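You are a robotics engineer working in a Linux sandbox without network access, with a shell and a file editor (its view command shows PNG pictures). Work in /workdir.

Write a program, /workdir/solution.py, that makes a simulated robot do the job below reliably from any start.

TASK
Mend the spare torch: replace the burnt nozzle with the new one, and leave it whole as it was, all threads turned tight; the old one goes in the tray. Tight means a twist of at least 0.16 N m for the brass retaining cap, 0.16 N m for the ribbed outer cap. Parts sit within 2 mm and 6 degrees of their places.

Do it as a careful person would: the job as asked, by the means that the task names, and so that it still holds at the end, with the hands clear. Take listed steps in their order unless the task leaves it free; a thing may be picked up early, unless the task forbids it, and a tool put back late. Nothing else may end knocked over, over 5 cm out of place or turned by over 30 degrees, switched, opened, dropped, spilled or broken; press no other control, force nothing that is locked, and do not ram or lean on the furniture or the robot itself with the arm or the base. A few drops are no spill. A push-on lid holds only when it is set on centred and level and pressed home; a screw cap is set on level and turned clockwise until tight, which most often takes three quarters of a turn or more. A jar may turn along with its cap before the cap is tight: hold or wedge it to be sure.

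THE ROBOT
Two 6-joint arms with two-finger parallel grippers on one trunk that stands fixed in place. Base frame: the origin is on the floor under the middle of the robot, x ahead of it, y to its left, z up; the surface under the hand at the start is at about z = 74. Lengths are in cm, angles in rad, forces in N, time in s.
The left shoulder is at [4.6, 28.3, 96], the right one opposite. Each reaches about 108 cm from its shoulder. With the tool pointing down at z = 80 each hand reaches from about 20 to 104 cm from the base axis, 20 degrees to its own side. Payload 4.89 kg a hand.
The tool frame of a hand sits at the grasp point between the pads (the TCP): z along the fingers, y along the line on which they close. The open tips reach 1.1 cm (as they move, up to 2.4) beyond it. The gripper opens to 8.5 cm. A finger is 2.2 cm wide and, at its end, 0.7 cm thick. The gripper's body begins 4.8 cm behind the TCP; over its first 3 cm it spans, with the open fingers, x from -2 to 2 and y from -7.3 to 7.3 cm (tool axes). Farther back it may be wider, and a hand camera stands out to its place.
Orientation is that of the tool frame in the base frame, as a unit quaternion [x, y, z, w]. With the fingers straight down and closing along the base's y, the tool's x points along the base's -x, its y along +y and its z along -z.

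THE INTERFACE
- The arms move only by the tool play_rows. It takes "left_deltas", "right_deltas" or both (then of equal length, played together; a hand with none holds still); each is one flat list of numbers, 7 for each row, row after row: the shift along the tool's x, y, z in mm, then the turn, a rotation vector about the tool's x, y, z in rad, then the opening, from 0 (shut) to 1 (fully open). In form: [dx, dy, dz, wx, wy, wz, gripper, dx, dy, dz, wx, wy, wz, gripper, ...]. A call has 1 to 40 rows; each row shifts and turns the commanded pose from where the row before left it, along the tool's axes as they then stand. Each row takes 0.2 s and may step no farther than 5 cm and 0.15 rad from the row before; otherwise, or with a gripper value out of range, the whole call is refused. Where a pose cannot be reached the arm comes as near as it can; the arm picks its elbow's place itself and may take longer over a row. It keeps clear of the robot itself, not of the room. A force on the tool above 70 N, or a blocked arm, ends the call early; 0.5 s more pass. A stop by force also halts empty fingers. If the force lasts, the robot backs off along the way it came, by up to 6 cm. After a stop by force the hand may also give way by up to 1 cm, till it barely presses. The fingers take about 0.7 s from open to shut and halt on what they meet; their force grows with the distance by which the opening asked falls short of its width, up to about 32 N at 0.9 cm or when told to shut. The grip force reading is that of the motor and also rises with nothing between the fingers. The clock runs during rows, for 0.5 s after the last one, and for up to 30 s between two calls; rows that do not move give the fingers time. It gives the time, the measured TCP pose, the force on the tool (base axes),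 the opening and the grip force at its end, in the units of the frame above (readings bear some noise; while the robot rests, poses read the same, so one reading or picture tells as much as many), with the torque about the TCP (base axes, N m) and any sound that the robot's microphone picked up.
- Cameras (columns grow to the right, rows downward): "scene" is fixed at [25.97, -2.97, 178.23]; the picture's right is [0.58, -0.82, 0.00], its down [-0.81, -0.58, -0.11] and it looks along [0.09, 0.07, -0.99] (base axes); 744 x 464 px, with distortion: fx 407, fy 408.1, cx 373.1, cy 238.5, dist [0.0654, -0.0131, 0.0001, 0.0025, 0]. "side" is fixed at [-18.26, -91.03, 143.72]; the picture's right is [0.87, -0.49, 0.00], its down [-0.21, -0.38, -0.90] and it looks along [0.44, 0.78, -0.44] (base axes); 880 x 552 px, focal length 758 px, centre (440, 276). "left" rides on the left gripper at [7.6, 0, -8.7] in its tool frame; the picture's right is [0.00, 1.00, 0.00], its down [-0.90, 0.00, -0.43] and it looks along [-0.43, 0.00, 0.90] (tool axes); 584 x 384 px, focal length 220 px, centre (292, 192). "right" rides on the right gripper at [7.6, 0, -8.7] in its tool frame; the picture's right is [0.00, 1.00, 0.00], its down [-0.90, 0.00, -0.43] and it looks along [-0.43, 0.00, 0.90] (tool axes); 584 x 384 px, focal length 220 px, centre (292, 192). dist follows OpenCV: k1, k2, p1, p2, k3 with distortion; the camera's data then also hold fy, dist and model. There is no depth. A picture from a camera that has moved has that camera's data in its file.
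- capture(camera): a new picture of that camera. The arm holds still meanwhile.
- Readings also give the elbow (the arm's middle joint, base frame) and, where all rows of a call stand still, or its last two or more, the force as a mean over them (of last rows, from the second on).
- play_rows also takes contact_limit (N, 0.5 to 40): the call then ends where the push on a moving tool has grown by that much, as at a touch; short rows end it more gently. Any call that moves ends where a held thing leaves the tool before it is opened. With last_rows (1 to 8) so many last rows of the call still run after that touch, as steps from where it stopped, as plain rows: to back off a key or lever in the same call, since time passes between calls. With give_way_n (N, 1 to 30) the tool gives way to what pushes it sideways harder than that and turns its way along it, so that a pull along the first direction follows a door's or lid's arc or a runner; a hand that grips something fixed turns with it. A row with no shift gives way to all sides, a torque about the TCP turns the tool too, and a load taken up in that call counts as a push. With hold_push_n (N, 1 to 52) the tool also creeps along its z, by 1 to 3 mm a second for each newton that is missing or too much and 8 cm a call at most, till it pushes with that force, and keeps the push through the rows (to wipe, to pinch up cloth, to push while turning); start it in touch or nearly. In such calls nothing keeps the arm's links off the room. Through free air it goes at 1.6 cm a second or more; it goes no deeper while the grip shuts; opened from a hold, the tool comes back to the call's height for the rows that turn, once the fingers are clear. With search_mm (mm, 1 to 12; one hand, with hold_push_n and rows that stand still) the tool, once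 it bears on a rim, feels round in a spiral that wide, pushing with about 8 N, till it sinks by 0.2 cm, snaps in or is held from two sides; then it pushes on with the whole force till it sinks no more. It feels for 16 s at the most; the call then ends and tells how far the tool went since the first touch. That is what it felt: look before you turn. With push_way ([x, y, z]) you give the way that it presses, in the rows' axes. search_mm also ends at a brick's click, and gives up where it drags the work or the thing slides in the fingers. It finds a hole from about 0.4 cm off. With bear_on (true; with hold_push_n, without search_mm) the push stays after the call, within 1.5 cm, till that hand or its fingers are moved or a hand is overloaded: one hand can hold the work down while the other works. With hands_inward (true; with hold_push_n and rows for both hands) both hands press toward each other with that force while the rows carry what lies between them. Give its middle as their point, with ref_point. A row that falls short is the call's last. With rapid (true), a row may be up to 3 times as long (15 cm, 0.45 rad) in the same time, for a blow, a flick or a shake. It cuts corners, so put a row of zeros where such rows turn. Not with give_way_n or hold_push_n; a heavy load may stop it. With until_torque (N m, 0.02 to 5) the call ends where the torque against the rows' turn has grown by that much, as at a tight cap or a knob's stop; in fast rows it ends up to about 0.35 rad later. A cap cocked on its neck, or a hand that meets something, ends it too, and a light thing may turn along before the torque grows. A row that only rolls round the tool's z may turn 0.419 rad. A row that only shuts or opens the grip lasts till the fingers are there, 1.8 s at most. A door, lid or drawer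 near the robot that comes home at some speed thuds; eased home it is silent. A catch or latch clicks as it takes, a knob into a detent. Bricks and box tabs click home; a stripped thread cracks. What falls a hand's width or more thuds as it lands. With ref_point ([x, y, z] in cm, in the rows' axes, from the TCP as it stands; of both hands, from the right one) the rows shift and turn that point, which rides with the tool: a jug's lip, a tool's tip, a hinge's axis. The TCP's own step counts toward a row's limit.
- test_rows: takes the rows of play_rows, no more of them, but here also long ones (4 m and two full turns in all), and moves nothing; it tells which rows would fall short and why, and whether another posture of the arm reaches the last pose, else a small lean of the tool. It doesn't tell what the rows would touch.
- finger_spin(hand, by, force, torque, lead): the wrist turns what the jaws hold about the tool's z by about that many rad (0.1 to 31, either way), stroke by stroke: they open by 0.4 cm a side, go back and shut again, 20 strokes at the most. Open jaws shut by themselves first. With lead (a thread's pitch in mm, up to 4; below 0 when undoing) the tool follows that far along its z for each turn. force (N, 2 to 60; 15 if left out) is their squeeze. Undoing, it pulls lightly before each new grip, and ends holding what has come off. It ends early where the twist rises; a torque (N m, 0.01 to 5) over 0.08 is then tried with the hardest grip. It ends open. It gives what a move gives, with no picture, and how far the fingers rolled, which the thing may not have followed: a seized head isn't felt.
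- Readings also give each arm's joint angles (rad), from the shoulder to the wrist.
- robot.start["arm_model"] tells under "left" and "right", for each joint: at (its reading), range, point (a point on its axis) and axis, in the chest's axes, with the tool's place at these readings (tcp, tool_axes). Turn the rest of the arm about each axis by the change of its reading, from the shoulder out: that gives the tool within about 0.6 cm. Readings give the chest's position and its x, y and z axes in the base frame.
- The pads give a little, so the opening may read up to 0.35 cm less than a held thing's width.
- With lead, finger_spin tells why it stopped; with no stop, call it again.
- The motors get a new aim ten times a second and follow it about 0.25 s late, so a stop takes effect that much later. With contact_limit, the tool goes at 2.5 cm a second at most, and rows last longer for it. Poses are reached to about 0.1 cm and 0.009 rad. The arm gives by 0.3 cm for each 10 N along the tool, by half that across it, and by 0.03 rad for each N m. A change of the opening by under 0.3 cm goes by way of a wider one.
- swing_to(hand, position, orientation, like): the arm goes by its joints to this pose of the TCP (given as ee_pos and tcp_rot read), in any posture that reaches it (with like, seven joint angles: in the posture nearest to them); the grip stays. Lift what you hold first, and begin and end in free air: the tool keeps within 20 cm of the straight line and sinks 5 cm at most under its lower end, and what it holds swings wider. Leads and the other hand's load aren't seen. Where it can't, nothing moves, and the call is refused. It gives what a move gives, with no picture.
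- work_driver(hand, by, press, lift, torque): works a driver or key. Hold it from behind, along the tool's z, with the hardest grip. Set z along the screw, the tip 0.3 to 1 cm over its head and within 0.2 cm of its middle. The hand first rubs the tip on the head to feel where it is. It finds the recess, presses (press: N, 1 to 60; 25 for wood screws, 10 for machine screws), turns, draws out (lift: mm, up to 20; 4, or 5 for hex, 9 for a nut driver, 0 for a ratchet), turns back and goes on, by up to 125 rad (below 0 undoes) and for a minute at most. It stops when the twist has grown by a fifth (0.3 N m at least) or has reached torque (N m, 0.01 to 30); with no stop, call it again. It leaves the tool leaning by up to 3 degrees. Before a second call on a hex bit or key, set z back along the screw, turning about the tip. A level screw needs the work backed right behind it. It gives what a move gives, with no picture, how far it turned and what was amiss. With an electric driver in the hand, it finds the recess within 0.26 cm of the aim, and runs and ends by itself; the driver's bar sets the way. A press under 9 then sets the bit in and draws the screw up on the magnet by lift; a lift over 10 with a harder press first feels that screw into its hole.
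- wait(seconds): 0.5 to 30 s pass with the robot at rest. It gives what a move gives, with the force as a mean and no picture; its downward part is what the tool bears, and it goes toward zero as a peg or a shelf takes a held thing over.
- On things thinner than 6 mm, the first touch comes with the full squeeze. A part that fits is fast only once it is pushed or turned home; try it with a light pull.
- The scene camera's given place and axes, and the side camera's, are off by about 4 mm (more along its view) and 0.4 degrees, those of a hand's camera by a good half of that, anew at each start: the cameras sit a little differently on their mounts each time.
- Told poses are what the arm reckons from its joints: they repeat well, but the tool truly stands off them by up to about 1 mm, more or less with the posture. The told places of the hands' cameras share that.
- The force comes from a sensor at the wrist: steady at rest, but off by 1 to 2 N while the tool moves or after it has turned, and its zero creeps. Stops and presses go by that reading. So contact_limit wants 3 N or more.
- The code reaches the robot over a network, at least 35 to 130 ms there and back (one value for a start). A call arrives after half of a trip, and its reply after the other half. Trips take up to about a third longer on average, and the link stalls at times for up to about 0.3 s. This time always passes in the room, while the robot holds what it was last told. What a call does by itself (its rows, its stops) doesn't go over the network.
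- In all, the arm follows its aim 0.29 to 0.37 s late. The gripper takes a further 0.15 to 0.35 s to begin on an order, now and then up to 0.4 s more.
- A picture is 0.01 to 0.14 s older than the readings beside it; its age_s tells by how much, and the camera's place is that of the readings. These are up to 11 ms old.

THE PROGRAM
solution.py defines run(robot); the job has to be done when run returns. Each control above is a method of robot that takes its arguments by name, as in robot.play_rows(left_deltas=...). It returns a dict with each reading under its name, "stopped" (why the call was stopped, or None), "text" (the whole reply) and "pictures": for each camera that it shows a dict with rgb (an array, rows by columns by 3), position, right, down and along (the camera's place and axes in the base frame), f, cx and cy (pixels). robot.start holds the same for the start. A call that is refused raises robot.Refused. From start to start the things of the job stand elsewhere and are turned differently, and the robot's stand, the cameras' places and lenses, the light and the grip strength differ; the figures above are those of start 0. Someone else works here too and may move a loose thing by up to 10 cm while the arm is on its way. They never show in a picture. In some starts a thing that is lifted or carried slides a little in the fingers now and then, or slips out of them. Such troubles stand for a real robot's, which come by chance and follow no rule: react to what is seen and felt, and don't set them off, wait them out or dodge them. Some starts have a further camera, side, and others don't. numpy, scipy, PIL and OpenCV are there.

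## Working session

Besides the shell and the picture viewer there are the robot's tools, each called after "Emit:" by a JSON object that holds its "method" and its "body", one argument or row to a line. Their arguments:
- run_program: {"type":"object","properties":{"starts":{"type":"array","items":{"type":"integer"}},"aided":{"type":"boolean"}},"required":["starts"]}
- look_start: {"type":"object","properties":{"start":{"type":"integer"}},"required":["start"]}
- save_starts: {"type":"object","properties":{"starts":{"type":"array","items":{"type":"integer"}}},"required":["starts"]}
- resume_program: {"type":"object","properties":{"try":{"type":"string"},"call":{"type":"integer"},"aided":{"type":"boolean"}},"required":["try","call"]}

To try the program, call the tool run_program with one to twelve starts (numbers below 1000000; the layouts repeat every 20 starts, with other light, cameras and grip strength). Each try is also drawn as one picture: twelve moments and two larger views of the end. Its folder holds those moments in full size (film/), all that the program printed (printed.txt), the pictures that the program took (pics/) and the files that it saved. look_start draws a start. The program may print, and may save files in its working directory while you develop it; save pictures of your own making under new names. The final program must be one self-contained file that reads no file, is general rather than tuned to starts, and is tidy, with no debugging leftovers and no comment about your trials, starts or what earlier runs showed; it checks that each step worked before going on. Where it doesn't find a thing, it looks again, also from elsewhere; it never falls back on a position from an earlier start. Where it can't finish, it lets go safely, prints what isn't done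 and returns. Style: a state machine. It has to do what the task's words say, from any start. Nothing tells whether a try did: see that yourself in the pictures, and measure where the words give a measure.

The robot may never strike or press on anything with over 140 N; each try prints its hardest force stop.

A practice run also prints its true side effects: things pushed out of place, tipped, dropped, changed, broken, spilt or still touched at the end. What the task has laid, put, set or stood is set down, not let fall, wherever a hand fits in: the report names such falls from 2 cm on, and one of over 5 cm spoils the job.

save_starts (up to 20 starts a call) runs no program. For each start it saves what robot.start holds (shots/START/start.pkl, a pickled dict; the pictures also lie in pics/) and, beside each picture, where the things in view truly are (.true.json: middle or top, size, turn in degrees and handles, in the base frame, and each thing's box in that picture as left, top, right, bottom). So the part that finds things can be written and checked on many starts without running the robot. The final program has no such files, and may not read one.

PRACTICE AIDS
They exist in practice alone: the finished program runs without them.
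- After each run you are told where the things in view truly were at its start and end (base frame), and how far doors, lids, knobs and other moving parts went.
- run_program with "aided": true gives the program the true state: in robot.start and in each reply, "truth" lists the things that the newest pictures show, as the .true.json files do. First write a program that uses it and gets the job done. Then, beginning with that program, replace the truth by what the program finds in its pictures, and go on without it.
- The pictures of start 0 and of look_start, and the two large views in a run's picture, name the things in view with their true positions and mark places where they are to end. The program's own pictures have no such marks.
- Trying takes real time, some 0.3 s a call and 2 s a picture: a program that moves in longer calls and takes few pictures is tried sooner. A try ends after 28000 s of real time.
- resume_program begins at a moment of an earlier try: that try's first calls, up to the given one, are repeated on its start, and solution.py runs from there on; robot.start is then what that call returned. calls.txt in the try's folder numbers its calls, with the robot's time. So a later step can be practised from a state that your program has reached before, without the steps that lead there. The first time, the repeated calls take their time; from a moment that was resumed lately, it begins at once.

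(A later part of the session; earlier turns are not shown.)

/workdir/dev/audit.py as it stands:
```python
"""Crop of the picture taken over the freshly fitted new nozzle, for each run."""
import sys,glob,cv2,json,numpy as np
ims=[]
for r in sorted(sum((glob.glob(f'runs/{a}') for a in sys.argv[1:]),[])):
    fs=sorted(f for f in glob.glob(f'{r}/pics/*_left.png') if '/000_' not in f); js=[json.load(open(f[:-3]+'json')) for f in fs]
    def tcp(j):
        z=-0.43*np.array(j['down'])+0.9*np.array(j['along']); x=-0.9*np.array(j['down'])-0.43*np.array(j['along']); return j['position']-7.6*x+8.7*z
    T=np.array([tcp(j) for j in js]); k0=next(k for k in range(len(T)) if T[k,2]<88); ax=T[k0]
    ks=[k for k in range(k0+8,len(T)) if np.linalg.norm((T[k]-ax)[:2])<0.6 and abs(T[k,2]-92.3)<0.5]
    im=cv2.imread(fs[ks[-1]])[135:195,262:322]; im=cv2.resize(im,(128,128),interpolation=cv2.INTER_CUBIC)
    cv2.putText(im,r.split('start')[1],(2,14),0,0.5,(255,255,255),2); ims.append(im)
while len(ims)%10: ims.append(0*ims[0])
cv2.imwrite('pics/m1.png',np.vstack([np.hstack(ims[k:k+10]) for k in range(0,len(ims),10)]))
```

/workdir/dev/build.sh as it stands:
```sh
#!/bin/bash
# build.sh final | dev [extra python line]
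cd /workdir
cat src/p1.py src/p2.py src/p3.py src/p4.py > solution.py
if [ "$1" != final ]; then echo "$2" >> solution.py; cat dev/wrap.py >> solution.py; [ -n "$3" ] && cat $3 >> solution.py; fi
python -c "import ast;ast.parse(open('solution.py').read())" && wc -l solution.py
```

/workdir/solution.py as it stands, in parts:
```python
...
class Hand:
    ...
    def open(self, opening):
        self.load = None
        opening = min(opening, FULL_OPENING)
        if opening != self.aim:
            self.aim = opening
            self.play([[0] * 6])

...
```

```bash
cd /workdir; for r in 043_start311 043_start305; do grep -A3 "CHAOS slid" runs/$r/printed.txt | cut -c1-150; grep "== take_off" runs/$r/printed.txt | cut -c13-40 | tr '\n' ' '; echo; done; dev/build.sh final; awk 'length>120' solution.py; grep -c "truth\|CHAOS\|pickle\|open(.*,.*[rw]b" solution.py
```

```text
CHAOS slid torch shield 1.48
        .137 t208.4 n6 {'con': 12.0} p[48.05 -0.05 90.48] b[ 0. -0.] q7 -0.00 op 0.0 F[-2.2  2.4  9.2] Mz -0.01 part [48.   0.  86.9] t0 inhand [0.09 
The torch shield is not in the fingers as it should be.
== recover [torch shield] t=208.4 call 137
--
CHAOS slid burnt nozzle 1.91
        .295 t463.6 n7 {'con': 12.0} p[47.98  0.02 87.9 ] b[-0.01 -0.01] q7 0.01 op 1.91 F[-0.3  0.   0.9] Mz -0.01 part [48.   0.  85.8] t0 inhand [-
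        .296 t464.9 n1  p[47.98  0.03 87.9 ] b[-0.01 -0.01] q7 0.01 op 3.71 F[-0.3  0.2 -0.2] Mz -0.01 part [48.   0.  85.8] t0  
== take_off [burnt nozzle] t=464.9 call 296
[ribbed outer cap] t=61.5 ca [ribbed outer cap] t=153.1 c [torch shield] t=187.4 call  [torch shield] t=231.5 call  [brass retaining cap] t=263. [brass retaining cap] t=350. [brass retaining cap] t=375. [brass retaining cap] t=402. [burnt nozzle] t=441.8 call  [burnt nozzle] t=464.9 call  
CHAOS slid torch shield 1.15
        .155 t242.2 n7 {'con': 12.0} p[43.15 -0.07 90.43] b[ 0. -0.] q7 0.01 op 0.0 F[-1.   1.4  5.1] Mz 0.01 part [43.   0.  86.9] t0 inhand [ 0.16 -
The torch shield is not in the fingers as it should be.
== recover [torch shield] t=242.2 call 155
--
CHAOS slid burnt nozzle 1.85
        .294 t473.8 n4 {'con': 12.0} p[43.1  -0.04 87.97] b[0. 0.] q7 0.01 op 1.85 F[ 0.1 -0.3  0.7] Mz 0.0 part [43.   0.  85.8] t0 inhand [ 0.08 -0.
        .295 t475.1 n1  p[43.1  -0.04 87.97] b[0. 0.] q7 0.01 op 3.74 F[-0.2 -0.2 -0.3] Mz 0.0 part [43.   0.  85.8] t0  
== take_off [burnt nozzle] t=475.1 call 295
[ribbed outer cap] t=60.2 ca [ribbed outer cap] t=153.6 c [ribbed outer cap] t=179.9 c [torch shield] t=220.6 call  [torch shield] t=265.6 call  [brass retaining cap] t=296. [brass retaining cap] t=388. [brass retaining cap] t=413. [burnt nozzle] t=452.4 call  [burnt nozzle] t=475.1 call  
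1507 solution.py
0
```

Emit:
{"method": "run_program", "body": {
  "starts": [3010,3011,3012,3013,3014,3015,3016,3017,3018,3019]
}}

```text
start 3010: the program ran to its end; ended at 594 s after 382 calls; force stops 0; side effects: none; picture: runs/044_start3010/film.png
truly, at the start (base frame, cm): new nozzle middle [48.3, 5.1, 75.6], turned 155.0 degrees; torch shield middle [48.0, -5.0, 86.9], turned -90.0 degrees; ribbed outer cap middle [48.0, -5.0, 83.9], turned -90.0 degrees; tip tray top [43.8, -29.6, 74.4], turned -74.0 degrees; blue heel post middle [67.8, -53.8, 76.7], turned -90.0 degrees; black rest button middle [62.4, -53.8, 76.3], turned -90.0 degrees; red guide post middle [78.6, -53.8, 78.3], turned -90.0 degrees; brass locating pin middle [62.4, -59.2, 77.0], turned -90.0 degrees; black rest button middle [67.8, -59.2, 76.3], turned -90.0 degrees; blue heel post middle [73.2, -59.2, 76.7], turned -90.0 degrees; torch leaflet middle [70.6, -4.6, 87.3], turned -83.0 degrees; post rack middle [70.5, -59.2, 74.9], turned -90.0 degrees; nozzle peg board middle [44.6, 14.3, 75.0], turned -103.0 degrees; brass locating pin middle [67.8, -64.6, 77.0], turned -90.0 degrees; black rest button middle [62.4, -64.6, 76.3], turned -90.0 degrees; tray middle [43.8, -29.6, 75.4], turned -74.0 degrees
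truly, at the end (base frame, cm): new nozzle middle [47.9, -5.0, 85.8], turned -169.0 degrees; torch shield middle [48.0, -5.0, 86.9], turned -89.0 degrees; ribbed outer cap middle [48.0, -5.0, 83.9], turned -49.0 degrees; burnt nozzle middle [43.9, -29.7, 76.0], turned -106.0 degrees; tip tray top [43.8, -29.6, 74.4], turned -74.0 degrees; tray middle [43.8, -29.6, 75.4], turned -74.0 degrees; black rest button middle [62.4, -53.8, 76.3], turned -90.0 degrees; brass locating pin middle [62.4, -59.2, 77.0], turned -90.0 degrees; blue heel post middle [67.8, -53.8, 76.7], turned -90.0 degrees; black rest button middle [62.4, -64.6, 76.3], turned -90.0 degrees; black rest button middle [67.8, -59.2, 76.3], turned -90.0 degrees; spare torch head middle [48.0, -5.0, 79.6], turned -90.0 degrees; post rack middle [70.5, -59.2, 74.9], turned -90.0 degrees; brass locating pin middle [67.8, -64.6, 77.0], turned -90.0 degrees; blue heel post middle [73.2, -59.2, 76.7], turned -90.0 degrees
The brass retaining cap took 3.02 turns and a twist of 0.32 N m.
The ribbed outer cap took 3.00 turns and a twist of 0.30 N m.
The torch has its new nozzle and is closed tight; the burnt nozzle is in the tray.

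start 3011: the program ran to its end; ended at 638 s after 385 calls; force stops 0; side effects: none; picture: runs/044_start3011/film.png
truly, at the start (base frame, cm): new nozzle middle [42.8, 29.8, 75.6], turned -126.0 degrees; torch shield middle [48.0, 0.0, 86.9], turned -90.0 degrees; ribbed outer cap middle [48.0, 0.0, 83.9], turned -90.0 degrees; tip tray top [44.7, -23.9, 74.4], turned -98.0 degrees; tray middle [44.7, -23.9, 75.4], turned -98.0 degrees; spare torch head middle [48.0, 0.0, 79.6], turned -90.0 degrees; torch leaflet middle [76.1, 1.5, 87.3], turned -75.0 degrees; nozzle peg board middle [43.2, 19.1, 75.0], turned -93.0 degrees
truly, at the end (base frame, cm): new nozzle middle [47.9, -0.1, 85.8], turned -162.0 degrees; torch shield middle [48.0, -0.1, 86.9], turned -90.0 degrees; ribbed outer cap middle [48.0, 0.0, 83.9], turned -40.0 degrees; burnt nozzle middle [44.8, -24.0, 76.0], turned -107.0 degrees; tip tray top [44.7, -23.9, 74.4], turned -98.0 degrees; tray middle [44.7, -23.9, 75.4], turned -98.0 degrees; black rest button middle [62.4, -48.8, 76.3], turned -90.0 degrees; brass locating pin middle [62.4, -54.2, 77.0], turned -90.0 degrees; blue heel post middle [67.8, -48.8, 76.7], turned -90.0 degrees; black rest button middle [62.4, -59.6, 76.3], turned -90.0 degrees; black rest button middle [67.8, -54.2, 76.3], turned -90.0 degrees; brass locating pin middle [67.8, -59.6, 77.0], turned -90.0 degrees; post rack middle [70.5, -54.2, 74.9], turned -90.0 degrees; spare torch head middle [48.0, 0.0, 79.6], turned -90.0 degrees; blue heel post middle [73.2, -54.2, 76.7], turned -90.0 degrees; red guide post middle [78.6, -48.8, 78.3], turned -90.0 degrees
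The brass retaining cap took 2.99 turns and a twist of 0.29 N m.
The ribbed outer cap took 2.98 turns and a twist of 0.28 N m.
The torch has its new nozzle and is closed tight; the burnt nozzle is in the tray.

start 3012: the program ran to its end; ended at 603 s after 402 calls; force stops 0; side effects: none; picture: runs/044_start3012/film.png
truly, at the start (base frame, cm): new nozzle middle [52.2, 18.3, 75.6], turned -54.0 degrees; torch shield middle [43.0, 10.0, 86.9], turned -90.0 degrees; ribbed outer cap middle [43.0, 10.0, 83.9], turned -90.0 degrees; tip tray top [41.7, -14.1, 74.4], turned -63.0 degrees; torch leaflet middle [71.5, 6.5, 87.3], turned -84.0 degrees; nozzle peg board middle [46.1, 33.3, 75.0], turned -112.0 degrees; tray middle [41.7, -14.1, 75.4], turned -63.0 degrees; spare torch head middle [43.0, 10.0, 79.6], turned -90.0 degrees; black rest button middle [57.4, -38.8, 76.3], turned -90.0 degrees; blue heel post middle [62.8, -38.8, 76.7], turned -90.0 degrees
truly, at the end (base frame, cm): new nozzle middle [43.0, 10.0, 85.8], turned 55.0 degrees; torch shield middle [43.0, 10.0, 86.9], turned -90.0 degrees; ribbed outer cap middle [43.0, 10.0, 83.9], turned -33.0 degrees; burnt nozzle middle [41.7, -14.2, 76.0], turned -117.0 degrees; tip tray top [41.7, -14.1, 74.4], turned -63.0 degrees; tray middle [41.7, -14.1, 75.4], turned -63.0 degrees; black rest button middle [57.4, -38.8, 76.3], turned -90.0 degrees; brass locating pin middle [57.4, -44.2, 77.0], turned -90.0 degrees; blue heel post middle [62.8, -38.8, 76.7], turned -90.0 degrees; black rest button middle [57.4, -49.6, 76.3], turned -90.0 degrees; black rest button middle [62.8, -44.2, 76.3], turned -90.0 degrees; post rack middle [65.5, -44.2, 74.9], turned -90.0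 degrees; brass locating pin middle [62.8, -49.6, 77.0], turned -90.0 degrees; blue heel post middle [68.2, -44.2, 76.7], turned -90.0 degrees; red guide post middle [73.6, -38.8, 78.3], turned -90.0 degrees; spare torch head middle [43.0, 10.0, 79.6], turned -90.0 degrees
The brass retaining cap took 3.03 turns and a twist of 0.25 N m.
The ribbed outer cap took 2.98 turns and a twist of 0.28 N m.
The torch has its new nozzle and is closed tight; the burnt nozzle is in the tray.

start 3013: the program ran to its end; ended at 563 s after 380 calls; force stops 0; side effects: none; picture: runs/044_start3013/film.png
truly, at the start (base frame, cm): new nozzle middle [27.5, 20.0, 75.6], turned 91.0 degrees; torch shield middle [38.0, 0.0, 86.9], turned -90.0 degrees; ribbed outer cap middle [38.0, 0.0, 83.9], turned -90.0 degrees; tip tray top [38.4, -20.7, 74.4], turned -97.0 degrees; red guide post middle [68.6, -48.8, 78.3], turned -90.0 degrees; torch leaflet middle [64.3, -8.8, 87.3], turned -78.0 degrees; blue heel post middle [57.8, -48.8, 76.7], turned -90.0 degrees; black rest button middle [52.4, -48.8, 76.3], turned -90.0 degrees; blue heel post middle [63.2, -54.2, 76.7], turned -90.0 degrees; black rest button middle [57.8, -54.2, 76.3], turned -90.0 degrees; brass locating pin middle [52.4, -54.2, 77.0], turned -90.0 degrees; post rack middle [60.5, -54.2, 74.9], turned -90.0 degrees; red guide post middle [68.6, -59.6, 78.3], turned -90.0 degrees; blue heel post middle [63.2, -59.6, 76.7], turned -90.0 degrees; brass locating pin middle [57.8, -59.6, 77.0], turned -90.0 degrees; tray middle [38.4, -20.7, 75.4], turned -97.0 degrees
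truly, at the end (base frame, cm): new nozzle middle [38.0, 0.1, 85.8], turned 67.0 degrees; torch shield middle [38.0, 0.0, 86.9], turned -90.0 degrees; ribbed outer cap middle [38.0, 0.0, 83.9], turned -45.0 degrees; burnt nozzle middle [38.5, -20.5, 76.0], turned -103.0 degrees; tip tray top [38.4, -20.7, 74.4], turned -97.0 degrees; tray middle [38.4, -20.7, 75.4], turned -97.0 degrees; black rest button middle [52.4, -48.8, 76.3], turned -90.0 degrees; brass locating pin middle [52.4, -54.2, 77.0], turned -90.0 degrees; blue heel post middle [57.8, -48.8, 76.7], turned -90.0 degrees; black rest button middle [57.8, -54.2, 76.3], turned -90.0 degrees; spare torch head middle [38.0, 0.0, 79.6], turned -90.0 degrees; black rest button middle [52.4, -59.6, 76.3], turned -90.0 degrees; torch leaflet middle [64.3, -8.8, 87.3], turned -78.0 degrees; post rack middle [60.5, -54.2, 74.9], turned -90.0 degrees; brass locating pin middle [57.8, -59.6, 77.0], turned -90.0 degrees; blue heel post middle [63.2, -54.2, 76.7], turned -90.0 degrees
The brass retaining cap took 2.98 turns and a twist of 0.28 N m.
The ribbed outer cap took 2.99 turns and a twist of 0.30 N m.
The torch has its new nozzle and is closed tight; the burnt nozzle is in the tray.

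start 3014: the program ran to its end; ended at 637 s after 411 calls; force stops 0; side effects: none; picture: runs/044_start3014/film.png
truly, at the start (base frame, cm): new nozzle middle [41.7, 24.3, 76.1], turned -158.0 degrees; torch shield middle [38.0, 0.0, 86.9], turned -90.0 degrees; ribbed outer cap middle [38.0, 0.0, 83.9], turned -90.0 degrees; tip tray top [31.6, -26.2, 74.4], turned -111.0 degrees; torch leaflet middle [61.9, -1.9, 87.3], turned -74.0 degrees; nozzle peg board middle [38.4, 27.2, 75.0], turned -92.0 degrees
truly, at the end (base frame, cm): new nozzle middle [38.0, 0.0, 85.8], turned -120.0 degrees; torch shield middle [38.0, 0.0, 86.9], turned -88.0 degrees; ribbed outer cap middle [38.0, 0.0, 83.9], turned -42.0 degrees; burnt nozzle middle [31.6, -26.2, 76.0], turned -110.0 degrees; tip tray top [31.6, -26.2, 74.4], turned -111.0 degrees; tray middle [31.6, -26.2, 75.4], turned -111.0 degrees; black rest button middle [52.4, -48.8, 76.3], turned -90.0 degrees; brass locating pin middle [52.4, -54.2, 77.0], turned -90.0 degrees; blue heel post middle [57.8, -48.8, 76.7], turned -90.0 degrees; black rest button middle [52.4, -59.6, 76.3], turned -90.0 degrees; black rest button middle [57.8, -54.2, 76.3], turned -90.0 degrees; spare torch head middle [38.0, 0.0, 79.6], turned -90.0 degrees; post rack middle [60.5, -54.2, 74.9], turned -90.0 degrees; brass locating pin middle [57.8, -59.6, 77.0], turned -90.0 degrees; blue heel post middle [63.2, -54.2, 76.7], turned -90.0 degrees
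The brass retaining cap took 3.03 turns and a twist of 0.29 N m.
The ribbed outer cap took 2.98 turns and a twist of 0.25 N m.
The torch has its new nozzle and is closed tight; the burnt nozzle is in the tray.

start 3015: the program ran to its end; ended at 742 s after 482 calls; force stops 0; side effects: none; picture: runs/044_start3015/film.png
truly, at the start (base frame, cm): new nozzle middle [52.8, 12.1, 75.6], turned -54.0 degrees; torch shield middle [43.0, 5.0, 86.9], turned -90.0 degrees; ribbed outer cap middle [43.0, 5.0, 83.9], turned -90.0 degrees; tip tray top [37.0, -16.0, 74.4], turned -55.0 degrees; torch leaflet middle [67.0, 11.6, 87.3], turned -87.0 degrees; blue heel post middle [62.8, -43.8, 76.7], turned -90.0 degrees; black rest button middle [57.4, -43.8, 76.3], turned -90.0 degrees; red guide post middle [73.6, -43.8, 78.3], turned -90.0 degrees; black rest button middle [62.8, -49.2, 76.3], turned -90.0 degrees; brass locating pin middle [57.4, -49.2, 77.0], turned -90.0 degrees; blue heel post middle [68.2, -49.2, 76.7], turned -90.0 degrees; post rack middle [65.5, -49.2, 74.9], turned -90.0 degrees; tray middle [37.0, -16.0, 75.4], turned -55.0 degrees; brass locating pin middle [62.8, -54.6, 77.0], turned -90.0 degrees; black rest button middle [57.4, -54.6, 76.3], turned -90.0 degrees; blue heel post middle [68.2, -54.6, 76.7], turned -90.0 degrees
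truly, at the end (base frame, cm): new nozzle middle [43.0, 5.0, 85.8], turned -159.0 degrees; torch shield middle [43.0, 5.0, 86.9], turned -105.0 degrees; ribbed outer cap middle [43.0, 5.0, 83.9], turned -45.0 degrees; burnt nozzle middle [37.0, -16.0, 76.0], turned -102.0 degrees; tip tray top [37.0, -16.0, 74.4], turned -55.0 degrees; tray middle [37.0, -16.0, 75.4], turned -55.0 degrees; black rest button middle [57.4, -43.8, 76.3], turned -90.0 degrees; brass locating pin middle [57.4, -49.2, 77.0], turned -90.0 degrees; blue heel post middle [62.8, -43.8, 76.7], turned -90.0 degrees; spare torch head middle [43.0, 5.0, 79.6], turned -90.0 degrees; black rest button middle [57.4, -54.6, 76.3], turned -90.0 degrees; black rest button middle [62.8, -49.2, 76.3], turned -90.0 degrees; post rack middle [65.5, -49.2, 74.9], turned -90.0 degrees
The new nozzle is not in the fingers as it should be.
The new nozzle is not in the fingers as it should be.
The brass retaining cap took 2.99 turns and a twist of 0.30 N m.
The ribbed outer cap took 3.00 turns and a twist of 0.32 N m.
The torch has its new nozzle and is closed tight; the burnt nozzle is in the tray.

start 3016: the program ran to its end; ended at 754 s after 487 calls; force stops 0; side effects: none; picture: runs/044_start3016/film.png
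truly, at the start (base frame, cm): new nozzle middle [29.2, 17.9, 75.0], turned -30.0 degrees; torch shield middle [43.0, -5.0, 86.9], turned -90.0 degrees; ribbed outer cap middle [43.0, -5.0, 83.9], turned -90.0 degrees; tip tray top [39.0, -19.9, 74.4], turned -86.0 degrees; torch leaflet middle [69.3, -10.3, 87.3], turned -72.0 degrees; nozzle peg board middle [41.1, 22.0, 75.0], turned -97.0 degrees; tray middle [39.0, -19.9, 75.4], turned -86.0 degrees; spare torch head middle [43.0, -5.0, 79.6], turned -90.0 degrees
truly, at the end (base frame, cm): new nozzle middle [43.0, -5.0, 85.8], turned -175.0 degrees; torch shield middle [43.0, -5.0, 86.9], turned -174.0 degrees; ribbed outer cap middle [43.0, -5.0, 83.9], turned -48.0 degrees; burnt nozzle middle [39.1, -19.9, 76.0], turned -102.0 degrees; tip tray top [39.0, -19.9, 74.4], turned -86.0 degrees; tray middle [39.0, -19.9, 75.4], turned -86.0 degrees; spare torch head middle [43.0, -5.0, 79.6], turned -90.0 degrees; black rest button middle [57.4, -53.8, 76.3], turned -90.0 degrees; blue heel post middle [62.8, -53.8, 76.7], turned -90.0 degrees; brass locating pin middle [57.4, -59.2, 77.0], turned -90.0 degrees; torch leaflet middle [69.3, -10.3, 87.3], turned -72.0 degrees; black rest button middle [62.8, -59.2, 76.3], turned -90.0 degrees
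The torch shield is not in the fingers as it should be.
The brass retaining cap is not in the fingers as it should be.
The brass retaining cap took 2.98 turns and a twist of 0.25 N m.
The ribbed outer cap took 2.98 turns and a twist of 0.28 N m.
The torch has its new nozzle and is closed tight; the burnt nozzle is in the tray.

start 3017: the program ran to its end; ended at 603 s after 407 calls; force stops 0; side effects: none; picture: runs/044_start3017/film.png
truly, at the start (base frame, cm): new nozzle middle [46.6, 29.6, 75.6], turned -41.0 degrees; torch shield middle [43.0, 0.0, 86.9], turned -90.0 degrees; ribbed outer cap middle [43.0, 0.0, 83.9], turned -90.0 degrees; tip tray top [37.5, -26.8, 74.4], turned -120.0 degrees; torch leaflet middle [62.4, 5.9, 87.3], turned -88.0 degrees; red guide post middle [73.6, -48.8, 78.3], turned -90.0 degrees; blue heel post middle [62.8, -48.8, 76.7], turned -90.0 degrees; black rest button middle [57.4, -48.8, 76.3], turned -90.0 degrees; blue heel post middle [68.2, -54.2, 76.7], turned -90.0 degrees; black rest button middle [62.8, -54.2, 76.3], turned -90.0 degrees; brass locating pin middle [57.4, -54.2, 77.0], turned -90.0 degrees; post rack middle [65.5, -54.2, 74.9], turned -90.0 degrees; nozzle peg board middle [36.7, 14.6, 75.0], turned -80.0 degrees
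truly, at the end (base frame, cm): new nozzle middle [43.0, 0.1, 85.8], turned -77.0 degrees; torch shield middle [43.0, 0.0, 86.9], turned -88.0 degrees; ribbed outer cap middle [43.0, 0.0, 83.9], turned -48.0 degrees; burnt nozzle middle [37.7, -26.7, 76.0], turned -110.0 degrees; tip tray top [37.5, -26.8, 74.4], turned -120.0 degrees; tray middle [37.5, -26.8, 75.4], turned -120.0 degrees; black rest button middle [57.4, -48.8, 76.3], turned -90.0 degrees; brass locating pin middle [57.4, -54.2, 77.0], turned -90.0 degrees; blue heel post middle [62.8, -48.8, 76.7], turned -90.0 degrees; black rest button middle [57.4, -59.6, 76.3], turned -90.0 degrees; black rest button middle [62.8, -54.2, 76.3], turned -90.0 degrees; brass locating pin middle [62.8, -59.6, 77.0], turned -90.0 degrees; post rack middle [65.5, -54.2, 74.9], turned -90.0 degrees; blue heel post middle [68.2, -54.2, 76.7], turned -90.0 degrees; spare torch head middle [43.0, 0.0, 79.6], turned -90.0 degrees
The brass retaining cap took 2.99 turns and a twist of 0.29 N m.
The ribbed outer cap took 2.99 turns and a twist of 0.33 N m.
The torch has its new nozzle and is closed tight; the burnt nozzle is in the tray.

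start 3018: the program ran to its end; ended at 581 s after 373 calls; force stops 0; side effects: none; picture: runs/044_start3018/film.png
truly, at the start (base frame, cm): new nozzle middle [40.7, 20.5, 75.6], turned 60.0 degrees; torch shield middle [43.0, 5.0, 86.9], turned -90.0 degrees; ribbed outer cap middle [43.0, 5.0, 83.9], turned -90.0 degrees; tip tray top [45.0, -9.4, 74.4], turned -95.0 degrees; torch leaflet middle [64.5, 3.2, 87.3], turned -91.0 degrees; tray middle [45.0, -9.4, 75.4], turned -95.0 degrees; spare torch head middle [43.0, 5.0, 79.6], turned -90.0 degrees
truly, at the end (base frame, cm): new nozzle middle [43.0, 5.0, 85.8], turned 103.0 degrees; torch shield middle [43.0, 5.0, 86.9], turned -90.0 degrees; ribbed outer cap middle [43.0, 5.0, 83.9], turned -45.0 degrees; burnt nozzle middle [45.1, -9.4, 76.0], turned -100.0 degrees; tip tray top [45.0, -9.4, 74.4], turned -95.0 degrees; tray middle [45.0, -9.4, 75.4], turned -95.0 degrees; spare torch head middle [43.0, 5.0, 79.6], turned -90.0 degrees; black rest button middle [57.4, -43.8, 76.3], turned -90.0 degrees; torch leaflet middle [64.5, 3.2, 87.3], turned -91.0 degrees; blue heel post middle [62.8, -43.8, 76.7], turned -90.0 degrees; brass locating pin middle [57.4, -49.2, 77.0], turned -90.0 degrees; black rest button middle [62.8, -49.2, 76.3], turned -90.0 degrees; black rest button middle [57.4, -54.6, 76.3], turned -90.0 degrees; red guide post middle [73.6, -43.8, 78.3], turned -90.0 degrees; post rack middle [65.5, -49.2, 74.9], turned -90.0 degrees; blue heel post middle [68.2, -49.2, 76.7], turned -90.0 degrees
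The brass retaining cap took 2.99 turns and a twist of 0.29 N m.
The ribbed outer cap took 3.00 turns and a twist of 0.30 N m.
The torch has its new nozzle and is closed tight; the burnt nozzle is in the tray.

start 3019: the program ran to its end; ended at 610 s after 386 calls; force stops 0; side effects: none; picture: runs/044_start3019/film.png
truly, at the start (base frame, cm): new nozzle middle [42.2, 19.0, 75.6], turned 70.0 degrees; torch shield middle [38.0, -10.0, 86.9], turned -90.0 degrees; ribbed outer cap middle [38.0, -10.0, 83.9], turned -90.0 degrees; tip tray top [34.6, -28.7, 74.4], turned -61.0 degrees; torch leaflet middle [58.1, -18.4, 87.3], turned -91.0 degrees; nozzle peg board middle [34.6, 4.8, 75.0], turned -105.0 degrees
truly, at the end (base frame, cm): torch shield middle [38.0, -10.0, 86.9], turned -90.0 degrees; ribbed outer cap middle [38.0, -10.0, 83.9], turned -43.0 degrees; burnt nozzle middle [34.6, -28.6, 76.0], turned -102.0 degrees; tip tray top [34.6, -28.7, 74.4], turned -61.0 degrees; tray middle [34.6, -28.7, 75.4], turned -61.0 degrees; black rest button middle [52.4, -58.8, 76.3], turned -90.0 degrees; torch leaflet middle [58.1, -18.4, 87.3], turned -91.0 degrees; spare torch head middle [38.0, -10.0, 79.6], turned -90.0 degrees; brass locating pin middle [52.4, -64.2, 77.0], turned -90.0 degrees; blue heel post middle [57.8, -58.8, 76.7], turned -90.0 degrees; black rest button middle [57.8, -64.2, 76.3], turned -90.0 degrees; black rest button middle [52.4, -69.6, 76.3], turned -90.0 degrees; post rack middle [60.5, -64.2, 74.9], turned -90.0 degrees
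The brass retaining cap took 2.99 turns and a twist of 0.29 N m.
The ribbed outer cap took 2.99 turns and a twist of 0.31 N m.
The torch has its new nozzle and is closed tight; the burnt nozzle is in the tray.
```

Emit:
{"method": "run_program", "body": {
  "starts": [3000,3001,3002,3003,3004,3005,3006,3007,3008,3009]
}}

```text
start 3000: the program ran to its end; ended at 660 s after 445 calls; force stops 0; side effects: none; picture: runs/045_start3000/film.png
truly, at the start (base frame, cm): new nozzle middle [37.8, 30.8, 75.6], turned -99.0 degrees; torch shield middle [38.0, 0.0, 86.9], turned -90.0 degrees; ribbed outer cap middle [38.0, 0.0, 83.9], turned -90.0 degrees; tip tray top [37.5, -20.9, 74.4], turned -106.0 degrees; torch leaflet middle [65.7, 5.8, 87.3], turned -78.0 degrees; nozzle peg board middle [37.0, 20.6, 75.0], turned -98.0 degrees; tray middle [37.5, -20.9, 75.4], turned -106.0 degrees
truly, at the end (base frame, cm): new nozzle middle [38.0, 0.1, 85.8], turned -142.0 degrees; torch shield middle [37.9, 0.0, 86.9], turned -84.0 degrees; ribbed outer cap middle [38.0, 0.0, 83.9], turned -19.0 degrees; burnt nozzle middle [37.6, -20.9, 76.0], turned -97.0 degrees; tip tray top [37.5, -20.9, 74.4], turned -106.0 degrees; tray middle [37.5, -20.9, 75.4], turned -106.0 degrees; black rest button middle [52.4, -48.8, 76.3], turned -90.0 degrees; brass locating pin middle [52.4, -54.2, 77.0], turned -90.0 degrees; blue heel post middle [57.8, -48.8, 76.7], turned -90.0 degrees; spare torch head middle [38.0, 0.0, 79.6], turned -90.0 degrees; black rest button middle [57.8, -54.2, 76.3], turned -90.0 degrees; black rest button middle [52.4, -59.6, 76.3], turned -90.0 degrees; post rack middle [60.5, -54.2, 74.9], turned -90.0 degrees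; brass locating pin middle [57.8, -59.6, 77.0], turned -90.0 degrees; blue heel post middle [63.2, -54.2, 76.7], turned -90.0 degrees; red guide post middle [68.6, -48.8, 78.3], turned -90.0 degrees
The brass retaining cap is not in the fingers as it should be.
The brass retaining cap is not in the fingers as it should be.
The brass retaining cap took 2.98 turns and a twist of 0.28 N m.
The ribbed outer cap took 2.99 turns and a twist of 0.30 N m.
The torch has its new nozzle and is closed tight; the burnt nozzle is in the tray.

start 3001: the program ran to its end; ended at 680 s after 426 calls; force stops 0; side effects: none; picture: runs/045_start3001/film.png
truly, at the start (base frame, cm): new nozzle middle [42.2, 13.1, 75.0], turned -146.0 degrees; torch shield middle [43.0, 0.0, 86.9], turned -90.0 degrees; ribbed outer cap middle [43.0, 0.0, 83.9], turned -90.0 degrees; tip tray top [45.5, -26.3, 74.4], turned -109.0 degrees; torch leaflet middle [67.9, -6.6, 87.3], turned -92.0 degrees; tray middle [45.5, -26.3, 75.4], turned -109.0 degrees; nozzle peg board middle [43.0, 23.0, 75.0], turned -67.0 degrees; spare torch head middle [43.0, 0.0, 79.6], turned -90.0 degrees; black rest button middle [57.4, -48.8, 76.3], turned -90.0 degrees; blue heel post middle [62.8, -48.8, 76.7], turned -90.0 degrees
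truly, at the end (base frame, cm): new nozzle middle [43.0, 0.0, 85.8], turned 112.0 degrees; torch shield middle [42.9, 0.0, 86.9], turned -90.0 degrees; ribbed outer cap middle [43.0, 0.0, 83.9], turned -38.0 degrees; burnt nozzle middle [45.6, -26.4, 76.0], turned -105.0 degrees; tip tray top [45.5, -26.3, 74.4], turned -109.0 degrees; tray middle [45.5, -26.3, 75.4], turned -109.0 degrees; black rest button middle [57.4, -48.8, 76.3], turned -90.0 degrees; brass locating pin middle [57.4, -54.2, 77.0], turned -90.0 degrees; blue heel post middle [62.8, -48.8, 76.7], turned -90.0 degrees; black rest button middle [62.8, -54.2, 76.3], turned -90.0 degrees; black rest button middle [57.4, -59.6, 76.3], turned -90.0 degrees; post rack middle [65.5, -54.2, 74.9], turned -90.0 degrees; brass locating pin middle [62.8, -59.6, 77.0], turned -90.0 degrees; blue heel post middle [68.2, -54.2, 76.7], turned -90.0 degrees; red guide post middle [73.6, -48.8, 78.3], turned -90.0 degrees; blue heel post middle [68.2, -59.6, 76.7], turned -90.0 degrees
The brass retaining cap took 2.99 turns and a twist of 0.28 N m.
The ribbed outer cap took 2.97 turns and a twist of 0.24 N m.
The torch has its new nozzle and is closed tight; the burnt nozzle is in the tray.

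start 3002: the program ran to its end; ended at 662 s after 432 calls; force stops 0; side effects: none; picture: runs/045_start3002/film.png
truly, at the start (base frame, cm): new nozzle middle [44.8, 8.3, 75.6], turned -55.0 degrees; torch shield middle [38.0, -5.0, 86.9], turned -90.0 degrees; ribbed outer cap middle [38.0, -5.0, 83.9], turned -90.0 degrees; tip tray top [40.5, -25.3, 74.4], turned -82.0 degrees; torch leaflet middle [65.4, 1.4, 87.3], turned -77.0 degrees; red guide post middle [68.6, -53.8, 78.3], turned -90.0 degrees; blue heel post middle [57.8, -53.8, 76.7], turned -90.0 degrees; blue heel post middle [63.2, -59.2, 76.7], turned -90.0 degrees; black rest button middle [52.4, -53.8, 76.3], turned -90.0 degrees; black rest button middle [57.8, -59.2, 76.3], turned -90.0 degrees; nozzle peg board middle [37.1, 12.9, 75.0], turned -91.0 degrees; red guide post middle [68.6, -64.6, 78.3], turned -90.0 degrees; post rack middle [60.5, -59.2, 74.9], turned -90.0 degrees; brass locating pin middle [52.4, -59.2, 77.0], turned -90.0 degrees; blue heel post middle [63.2, -64.6, 76.7], turned -90.0 degrees; brass locating pin middle [57.8, -64.6, 77.0], turned -90.0 degrees
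truly, at the end (base frame, cm): new nozzle middle [38.0, -4.9, 85.8], turned -61.0 degrees; torch shield middle [38.0, -4.9, 86.9], turned 98.0 degrees; ribbed outer cap middle [38.0, -5.0, 83.9], turned -44.0 degrees; burnt nozzle middle [40.7, -25.3, 76.0], turned -98.0 degrees; tip tray top [40.5, -25.3, 74.4], turned -82.0 degrees; tray middle [40.5, -25.3, 75.4], turned -82.0 degrees; black rest button middle [52.4, -53.8, 76.3], turned -90.0 degrees; blue heel post middle [57.8, -53.8, 76.7], turned -90.0 degrees; brass locating pin middle [52.4, -59.2, 77.0], turned -90.0 degrees; black rest button middle [57.8, -59.2, 76.3], turned -90.0 degrees; spare torch head middle [38.0, -5.0, 79.6], turned -90.0 degrees; black rest button middle [52.4, -64.6, 76.3], turned -90.0 degrees; post rack middle [60.5, -59.2, 74.9], turned -90.0 degrees; blue heel post middle [63.2, -59.2, 76.7], turned -90.0 degrees; brass locating pin middle [57.8, -64.6, 77.0], turned -90.0 degrees; red guide post middle [68.6, -53.8, 78.3], turned -90.0 degrees
The brass retaining cap is not in the fingers as it should be.
The brass retaining cap took 2.99 turns and a twist of 0.29 N m.
The ribbed outer cap took 2.98 turns and a twist of 0.29 N m.
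The torch has its new nozzle and is closed tight; the burnt nozzle is in the tray.

start 3003: the program ran to its end; ended at 683 s after 436 calls; force stops 0; side effects: none; picture: runs/045_start3003/film.png
truly, at the start (base frame, cm): new nozzle middle [40.4, 21.7, 75.0], turned -62.0 degrees; torch shield middle [38.0, 5.0, 86.9], turned -90.0 degrees; ribbed outer cap middle [38.0, 5.0, 83.9], turned -90.0 degrees; tip tray top [36.5, -18.2, 74.4], turned -85.0 degrees; torch leaflet middle [64.0, -0.8, 87.3], turned -85.0 degrees; nozzle peg board middle [41.9, 30.1, 75.0], turned -105.0 degrees; spare torch head middle [38.0, 5.0, 79.6], turned -90.0 degrees; tray middle [36.5, -18.2, 75.4], turned -85.0 degrees
truly, at the end (base frame, cm): new nozzle middle [37.9, 4.9, 85.8], turned -17.0 degrees; torch shield middle [37.9, 5.0, 86.9], turned -94.0 degrees; ribbed outer cap middle [38.0, 5.0, 83.9], turned -42.0 degrees; burnt nozzle middle [36.6, -18.3, 76.0], turned -109.0 degrees; tip tray top [36.5, -18.2, 74.4], turned -85.0 degrees; tray middle [36.5, -18.2, 75.4], turned -85.0 degrees; black rest button middle [52.4, -43.8, 76.3], turned -90.0 degrees; brass locating pin middle [52.4, -49.2, 77.0], turned -90.0 degrees; blue heel post middle [57.8, -43.8, 76.7], turned -90.0 degrees; black rest button middle [57.8, -49.2, 76.3], turned -90.0 degrees; black rest button middle [52.4, -54.6, 76.3], turned -90.0 degrees; post rack middle [60.5, -49.2, 74.9], turned -90.0 degrees; spare torch head middle [38.0, 5.0, 79.6], turned -90.0 degrees; brass locating pin middle [57.8, -54.6, 77.0], turned -90.0 degrees; blue heel post middle [63.2, -49.2, 76.7], turned -90.0 degrees; red guide post middle [68.6, -43.8, 78.3], turned -90.0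 degrees
The brass retaining cap took 2.98 turns and a twist of 0.26 N m.
The ribbed outer cap took 2.98 turns and a twist of 0.27 N m.
The torch has its new nozzle and is closed tight; the burnt nozzle is in the tray.

start 3004: the program ran to its end; ended at 676 s after 417 calls; force stops 0; side effects: none; picture: runs/045_start3004/film.png
truly, at the start (base frame, cm): new nozzle middle [41.3, 11.0, 76.1], turned 148.0 degrees; torch shield middle [48.0, -10.0, 86.9], turned -90.0 degrees; ribbed outer cap middle [48.0, -10.0, 83.9], turned -90.0 degrees; tip tray top [42.1, -28.6, 74.4], turned -65.0 degrees; nozzle peg board middle [42.3, 11.2, 75.0], turned -86.0 degrees; torch leaflet middle [71.7, -11.4, 87.3], turned -74.0 degrees; spare torch head middle [48.0, -10.0, 79.6], turned -90.0 degrees; tray middle [42.1, -28.6, 75.4], turned -65.0 degrees
truly, at the end (base frame, cm): new nozzle middle [47.9, -10.0, 85.8], turned -96.0 degrees; torch shield middle [47.9, -10.0, 86.9], turned -86.0 degrees; ribbed outer cap middle [48.0, -10.0, 83.9], turned -48.0 degrees; burnt nozzle middle [42.2, -28.6, 76.0], turned -100.0 degrees; tip tray top [42.1, -28.6, 74.4], turned -65.0 degrees; tray middle [42.1, -28.6, 75.4], turned -65.0 degrees; black rest button middle [62.4, -58.8, 76.3], turned -90.0 degrees; spare torch head middle [48.0, -10.0, 79.6], turned -90.0 degrees; brass locating pin middle [62.4, -64.2, 77.0], turned -90.0 degrees; blue heel post middle [67.8, -58.8, 76.7], turned -90.0 degrees; black rest button middle [67.8, -64.2, 76.3], turned -90.0 degrees; black rest button middle [62.4, -69.6, 76.3], turned -90.0 degrees
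The brass retaining cap took 2.98 turns and a twist of 0.28 N m.
The ribbed outer cap took 2.99 turns and a twist of 0.31 N m.
The torch has its new nozzle and is closed tight; the burnt nozzle is in the tray.

start 3005: the program ran to its end; ended at 609 s after 407 calls; force stops 0; side effects: none; picture: runs/045_start3005/film.png
truly, at the start (base frame, cm): new nozzle middle [33.5, 12.6, 75.6], turned -145.0 degrees; torch shield middle [43.0, 0.0, 86.9], turned -90.0 degrees; ribbed outer cap middle [43.0, 0.0, 83.9], turned -90.0 degrees; tip tray top [36.2, -21.0, 74.4], turned -108.0 degrees; torch leaflet middle [62.8, 1.1, 87.3], turned -93.0 degrees; blue heel post middle [62.8, -48.8, 76.7], turned -90.0 degrees; nozzle peg board middle [42.0, 21.1, 75.0], turned -92.0 degrees; red guide post middle [73.6, -48.8, 78.3], turned -90.0 degrees; black rest button middle [57.4, -48.8, 76.3], turned -90.0 degrees; spare torch head middle [43.0, 0.0, 79.6], turned -90.0 degrees; black rest button middle [62.8, -54.2, 76.3], turned -90.0 degrees; brass locating pin middle [57.4, -54.2, 77.0], turned -90.0 degrees; blue heel post middle [68.2, -54.2, 76.7], turned -90.0 degrees; post rack middle [65.5, -54.2, 74.9], turned -90.0 degrees; brass locating pin middle [62.8, -59.6, 77.0], turned -90.0 degrees; red guide post middle [73.6, -59.6, 78.3], turned -90.0 degrees
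truly, at the end (base frame, cm): new nozzle middle [43.0, -0.1, 85.8], turned -142.0 degrees; torch shield middle [43.0, 0.0, 86.9], turned -88.0 degrees; ribbed outer cap middle [43.0, 0.0, 83.9], turned -42.0 degrees; burnt nozzle middle [36.3, -21.0, 76.0], turned -109.0 degrees; tip tray top [36.2, -21.0, 74.4], turned -108.0 degrees; tray middle [36.2, -21.0, 75.4], turned -108.0 degrees; black rest button middle [57.4, -48.8, 76.3], turned -90.0 degrees; brass locating pin middle [57.4, -54.2, 77.0], turned -90.0 degrees; spare torch head middle [43.0, 0.0, 79.6], turned -90.0 degrees; blue heel post middle [62.8, -48.8, 76.7], turned -90.0 degrees; black rest button middle [57.4, -59.6, 76.3], turned -90.0 degrees; black rest button middle [62.8, -54.2, 76.3], turned -90.0 degrees
The brass retaining cap took 2.99 turns and a twist of 0.29 N m.
The ribbed outer cap took 2.98 turns and a twist of 0.27 N m.
The torch has its new nozzle and is closed tight; the burnt nozzle is in the tray.

start 3006: the program ran to its end; ended at 663 s after 448 calls; force stops 0; side effects: none; picture: runs/045_start3006/film.png
truly, at the start (base frame, cm): new nozzle middle [27.9, 18.9, 75.0], turned -114.0 degrees; torch shield middle [38.0, -5.0, 86.9], turned -90.0 degrees; ribbed outer cap middle [38.0, -5.0, 83.9], turned -90.0 degrees; tip tray top [37.8, -31.1, 74.4], turned -94.0 degrees; red guide post middle [68.6, -53.8, 78.3], turned -90.0 degrees; blue heel post middle [57.8, -53.8, 76.7], turned -90.0 degrees; blue heel post middle [63.2, -59.2, 76.7], turned -90.0 degrees; black rest button middle [57.8, -59.2, 76.3], turned -90.0 degrees; black rest button middle [52.4, -53.8, 76.3], turned -90.0 degrees; red guide post middle [68.6, -64.6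, 78.3], turned -90.0 degrees; brass locating pin middle [52.4, -59.2, 77.0], turned -90.0 degrees; post rack middle [60.5, -59.2, 74.9], turned -90.0 degrees; blue heel post middle [63.2, -64.6, 76.7], turned -90.0 degrees; brass locating pin middle [57.8, -64.6, 77.0], turned -90.0 degrees; black rest button middle [52.4, -64.6, 76.3], turned -90.0 degrees; torch leaflet middle [63.6, -8.4, 87.3], turned -80.0 degrees
truly, at the end (base frame, cm): new nozzle middle [38.0, -5.0, 85.8], turned -98.0 degrees; torch shield middle [38.0, -5.0, 86.9], turned -89.0 degrees; ribbed outer cap middle [38.0, -5.0, 83.9], turned -41.0 degrees; burnt nozzle middle [37.9, -31.2, 76.0], turned -104.0 degrees; tip tray top [37.8, -31.1, 74.4], turned -94.0 degrees; tray middle [37.8, -31.1, 75.4], turned -94.0 degrees; black rest button middle [52.4, -53.8, 76.3], turned -90.0 degrees; brass locating pin middle [52.4, -59.2, 77.0], turned -90.0 degrees; blue heel post middle [57.8, -53.8, 76.7], turned -90.0 degrees; black rest button middle [52.4, -64.6, 76.3], turned -90.0 degrees; black rest button middle [57.8, -59.2, 76.3], turned -90.0 degrees; brass locating pin middle [57.8, -64.6, 77.0], turned -90.0 degrees; post rack middle [60.5, -59.2, 74.9], turned -90.0 degrees; blue heel post middle [63.2, -59.2, 76.7], turned -90.0 degrees; spare torch head middle [38.0, -5.0, 79.6], turned -90.0 degrees; red guide post middle [68.6, -53.8, 78.3], turned -90.0 degrees
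The brass retaining cap took 3.03 turns and a twist of 0.30 N m.
The ribbed outer cap took 2.99 turns and a twist of 0.29 N m.
The torch has its new nozzle and is closed tight; the burnt nozzle is in the tray.

start 3007: the program ran to its end; ended at 587 s after 389 calls; force stops 0; side effects: none; picture: runs/045_start3007/film.png
truly, at the start (base frame, cm): new nozzle middle [36.1, 31.5, 75.6], turned -147.0 degrees; torch shield middle [38.0, 0.0, 86.9], turned -90.0 degrees; ribbed outer cap middle [38.0, 0.0, 83.9], turned -90.0 degrees; tip tray top [43.1, -21.1, 74.4], turned -78.0 degrees; torch leaflet middle [66.5, -8.8, 87.3], turned -84.0 degrees; tray middle [43.1, -21.1, 75.4], turned -78.0 degrees; red guide post middle [68.6, -48.8, 78.3], turned -90.0 degrees; nozzle peg board middle [37.2, 16.6, 75.0], turned -87.0 degrees; blue heel post middle [57.8, -48.8, 76.7], turned -90.0 degrees; spare torch head middle [38.0, 0.0, 79.6], turned -90.0 degrees; black rest button middle [52.4, -48.8, 76.3], turned -90.0 degrees
truly, at the end (base frame, cm): new nozzle middle [38.0, 0.0, 85.8], turned 169.0 degrees; torch shield middle [38.0, 0.0, 86.9], turned -89.0 degrees; ribbed outer cap middle [38.0, 0.0, 83.9], turned -53.0 degrees; burnt nozzle middle [43.2, -21.1, 76.0], turned -100.0 degrees; tip tray top [43.1, -21.1, 74.4], turned -78.0 degrees; tray middle [43.1, -21.1, 75.4], turned -78.0 degrees; black rest button middle [52.4, -48.8, 76.3], turned -90.0 degrees; blue heel post middle [57.8, -48.8, 76.7], turned -90.0 degrees; brass locating pin middle [52.4, -54.2, 77.0], turned -90.0 degrees; black rest button middle [57.8, -54.2, 76.3], turned -90.0 degrees; black rest button middle [52.4, -59.6, 76.3], turned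 -90.0 degrees; post rack middle [60.5, -54.2, 74.9], turned -90.0 degrees; blue heel post middle [63.2, -54.2, 76.7], turned -90.0 degrees; red guide post middle [68.6, -48.8, 78.3], turned -90.0 degrees; torch leaflet middle [66.5, -8.8, 87.3], turned -84.0 degrees; brass locating pin middle [57.8, -59.6, 77.0], turned -90.0 degrees
The brass retaining cap took 3.01 turns and a twist of 0.33 N m.
The ribbed outer cap took 3.00 turns and a twist of 0.29 N m.
The torch has its new nozzle and is closed tight; the burnt nozzle is in the tray.

start 3008: the program ran to its end; ended at 596 s after 377 calls; force stops 0; side effects: none; picture: runs/045_start3008/film.png
truly, at the start (base frame, cm): new nozzle middle [46.0, 29.8, 75.6], turned 94.0 degrees; torch shield middle [43.0, 0.0, 86.9], turned -90.0 degrees; ribbed outer cap middle [43.0, 0.0, 83.9], turned -90.0 degrees; tip tray top [39.1, -25.7, 74.4], turned -114.0 degrees; tray middle [39.1, -25.7, 75.4], turned -114.0 degrees; torch leaflet middle [68.5, -2.3, 87.3], turned -91.0 degrees; spare torch head middle [43.0, 0.0, 79.6], turned -90.0 degrees; nozzle peg board middle [45.1, 16.0, 75.0], turned -120.0 degrees; black rest button middle [57.4, -48.8, 76.3], turned -90.0 degrees; blue heel post middle [62.8, -48.8, 76.7], turned -90.0 degrees
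truly, at the end (base frame, cm): new nozzle middle [43.0, 0.1, 85.8], turned 93.0 degrees; torch shield middle [43.0, 0.0, 86.9], turned -88.0 degrees; ribbed outer cap middle [43.0, 0.0, 83.9], turned -41.0 degrees; burnt nozzle middle [39.2, -25.7, 76.0], turned -108.0 degrees; tip tray top [39.1, -25.7, 74.4], turned -114.0 degrees; tray middle [39.1, -25.7, 75.4], turned -114.0 degrees; black rest button middle [57.4, -48.8, 76.3], turned -90.0 degrees; brass locating pin middle [57.4, -54.2, 77.0], turned -90.0 degrees; blue heel post middle [62.8, -48.8, 76.7], turned -90.0 degrees; black rest button middle [57.4, -59.6, 76.3], turned -90.0 degrees; black rest button middle [62.8, -54.2, 76.3], turned -90.0 degrees; brass locating pin middle [62.8, -59.6, 77.0], turned -90.0 degrees; post rack middle [65.5, -54.2, 74.9], turned -90.0 degrees; blue heel post middle [68.2, -54.2, 76.7], turned -90.0 degrees; spare torch head middle [43.0, 0.0, 79.6], turned -90.0 degrees; red guide post middle [73.6, -48.8, 78.3], turned -90.0 degrees
The brass retaining cap took 2.98 turns and a twist of 0.28 N m.
The ribbed outer cap took 2.98 turns and a twist of 0.28 N m.
The torch has its new nozzle and is closed tight; the burnt nozzle is in the tray.

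start 3009: the program ran to its end; ended at 565 s after 383 calls; force stops 0; side effects: none; picture: runs/045_start3009/film.png
truly, at the start (base frame, cm): new nozzle middle [31.5, 15.2, 75.6], turned -33.0 degrees; torch shield middle [43.0, -5.0, 86.9], turned -90.0 degrees; ribbed outer cap middle [43.0, -5.0, 83.9], turned -90.0 degrees; tip tray top [45.2, -28.9, 74.4], turned -89.0 degrees; torch leaflet middle [64.4, 2.9, 87.3], turned -92.0 degrees; black rest button middle [57.4, -53.8, 76.3], turned -90.0 degrees; blue heel post middle [62.8, -53.8, 76.7], turned -90.0 degrees; red guide post middle [73.6, -53.8, 78.3], turned -90.0 degrees; brass locating pin middle [57.4, -59.2, 77.0], turned -90.0 degrees; black rest button middle [62.8, -59.2, 76.3], turned -90.0 degrees; tray middle [45.2, -28.9, 75.4], turned -89.0 degrees; blue heel post middle [68.2, -59.2, 76.7], turned -90.0 degrees; nozzle peg board middle [42.6, 13.1, 75.0], turned -117.0 degrees; post rack middle [65.5, -59.2, 74.9], turned -90.0 degrees; black rest button middle [57.4, -64.6, 76.3], turned -90.0 degrees; brass locating pin middle [62.8, -64.6, 77.0], turned -90.0 degrees
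truly, at the end (base frame, cm): new nozzle middle [43.0, -5.0, 85.8], turned -48.0 degrees; torch shield middle [43.0, -5.0, 86.9], turned -88.0 degrees; ribbed outer cap middle [43.0, -5.0, 83.9], turned -44.0 degrees; burnt nozzle middle [45.2, -29.1, 76.0], turned -102.0 degrees; tip tray top [45.2, -28.9, 74.4], turned -89.0 degrees; tray middle [45.2, -28.9, 75.4], turned -89.0 degrees; black rest button middle [57.4, -53.8, 76.3], turned -90.0 degrees; brass locating pin middle [57.4, -59.2, 77.0], turned -90.0 degrees; blue heel post middle [62.8, -53.8, 76.7], turned -90.0 degrees; black rest button middle [62.8, -59.2, 76.3], turned -90.0 degrees; black rest button middle [57.4, -64.6, 76.3], turned -90.0 degrees; post rack middle [65.5, -59.2, 74.9], turned -90.0 degrees; spare torch head middle [43.0, -5.0, 79.6], turned -90.0 degrees; brass locating pin middle [62.8, -64.6, 77.0], turned -90.0 degrees; blue heel post middle [68.2, -59.2, 76.7], turned -90.0 degrees; red guide post middle [73.6, -53.8, 78.3], turned -90.0 degrees
The brass retaining cap took 2.99 turns and a twist of 0.31 N m.
The ribbed outer cap took 2.99 turns and a twist of 0.29 N m.
The torch has its new nozzle and is closed tight; the burnt nozzle is in the tray.
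```

```bash
cd /workdir; python dev/audit.py '044_*' '045_*'
```

```text
(no output)
```

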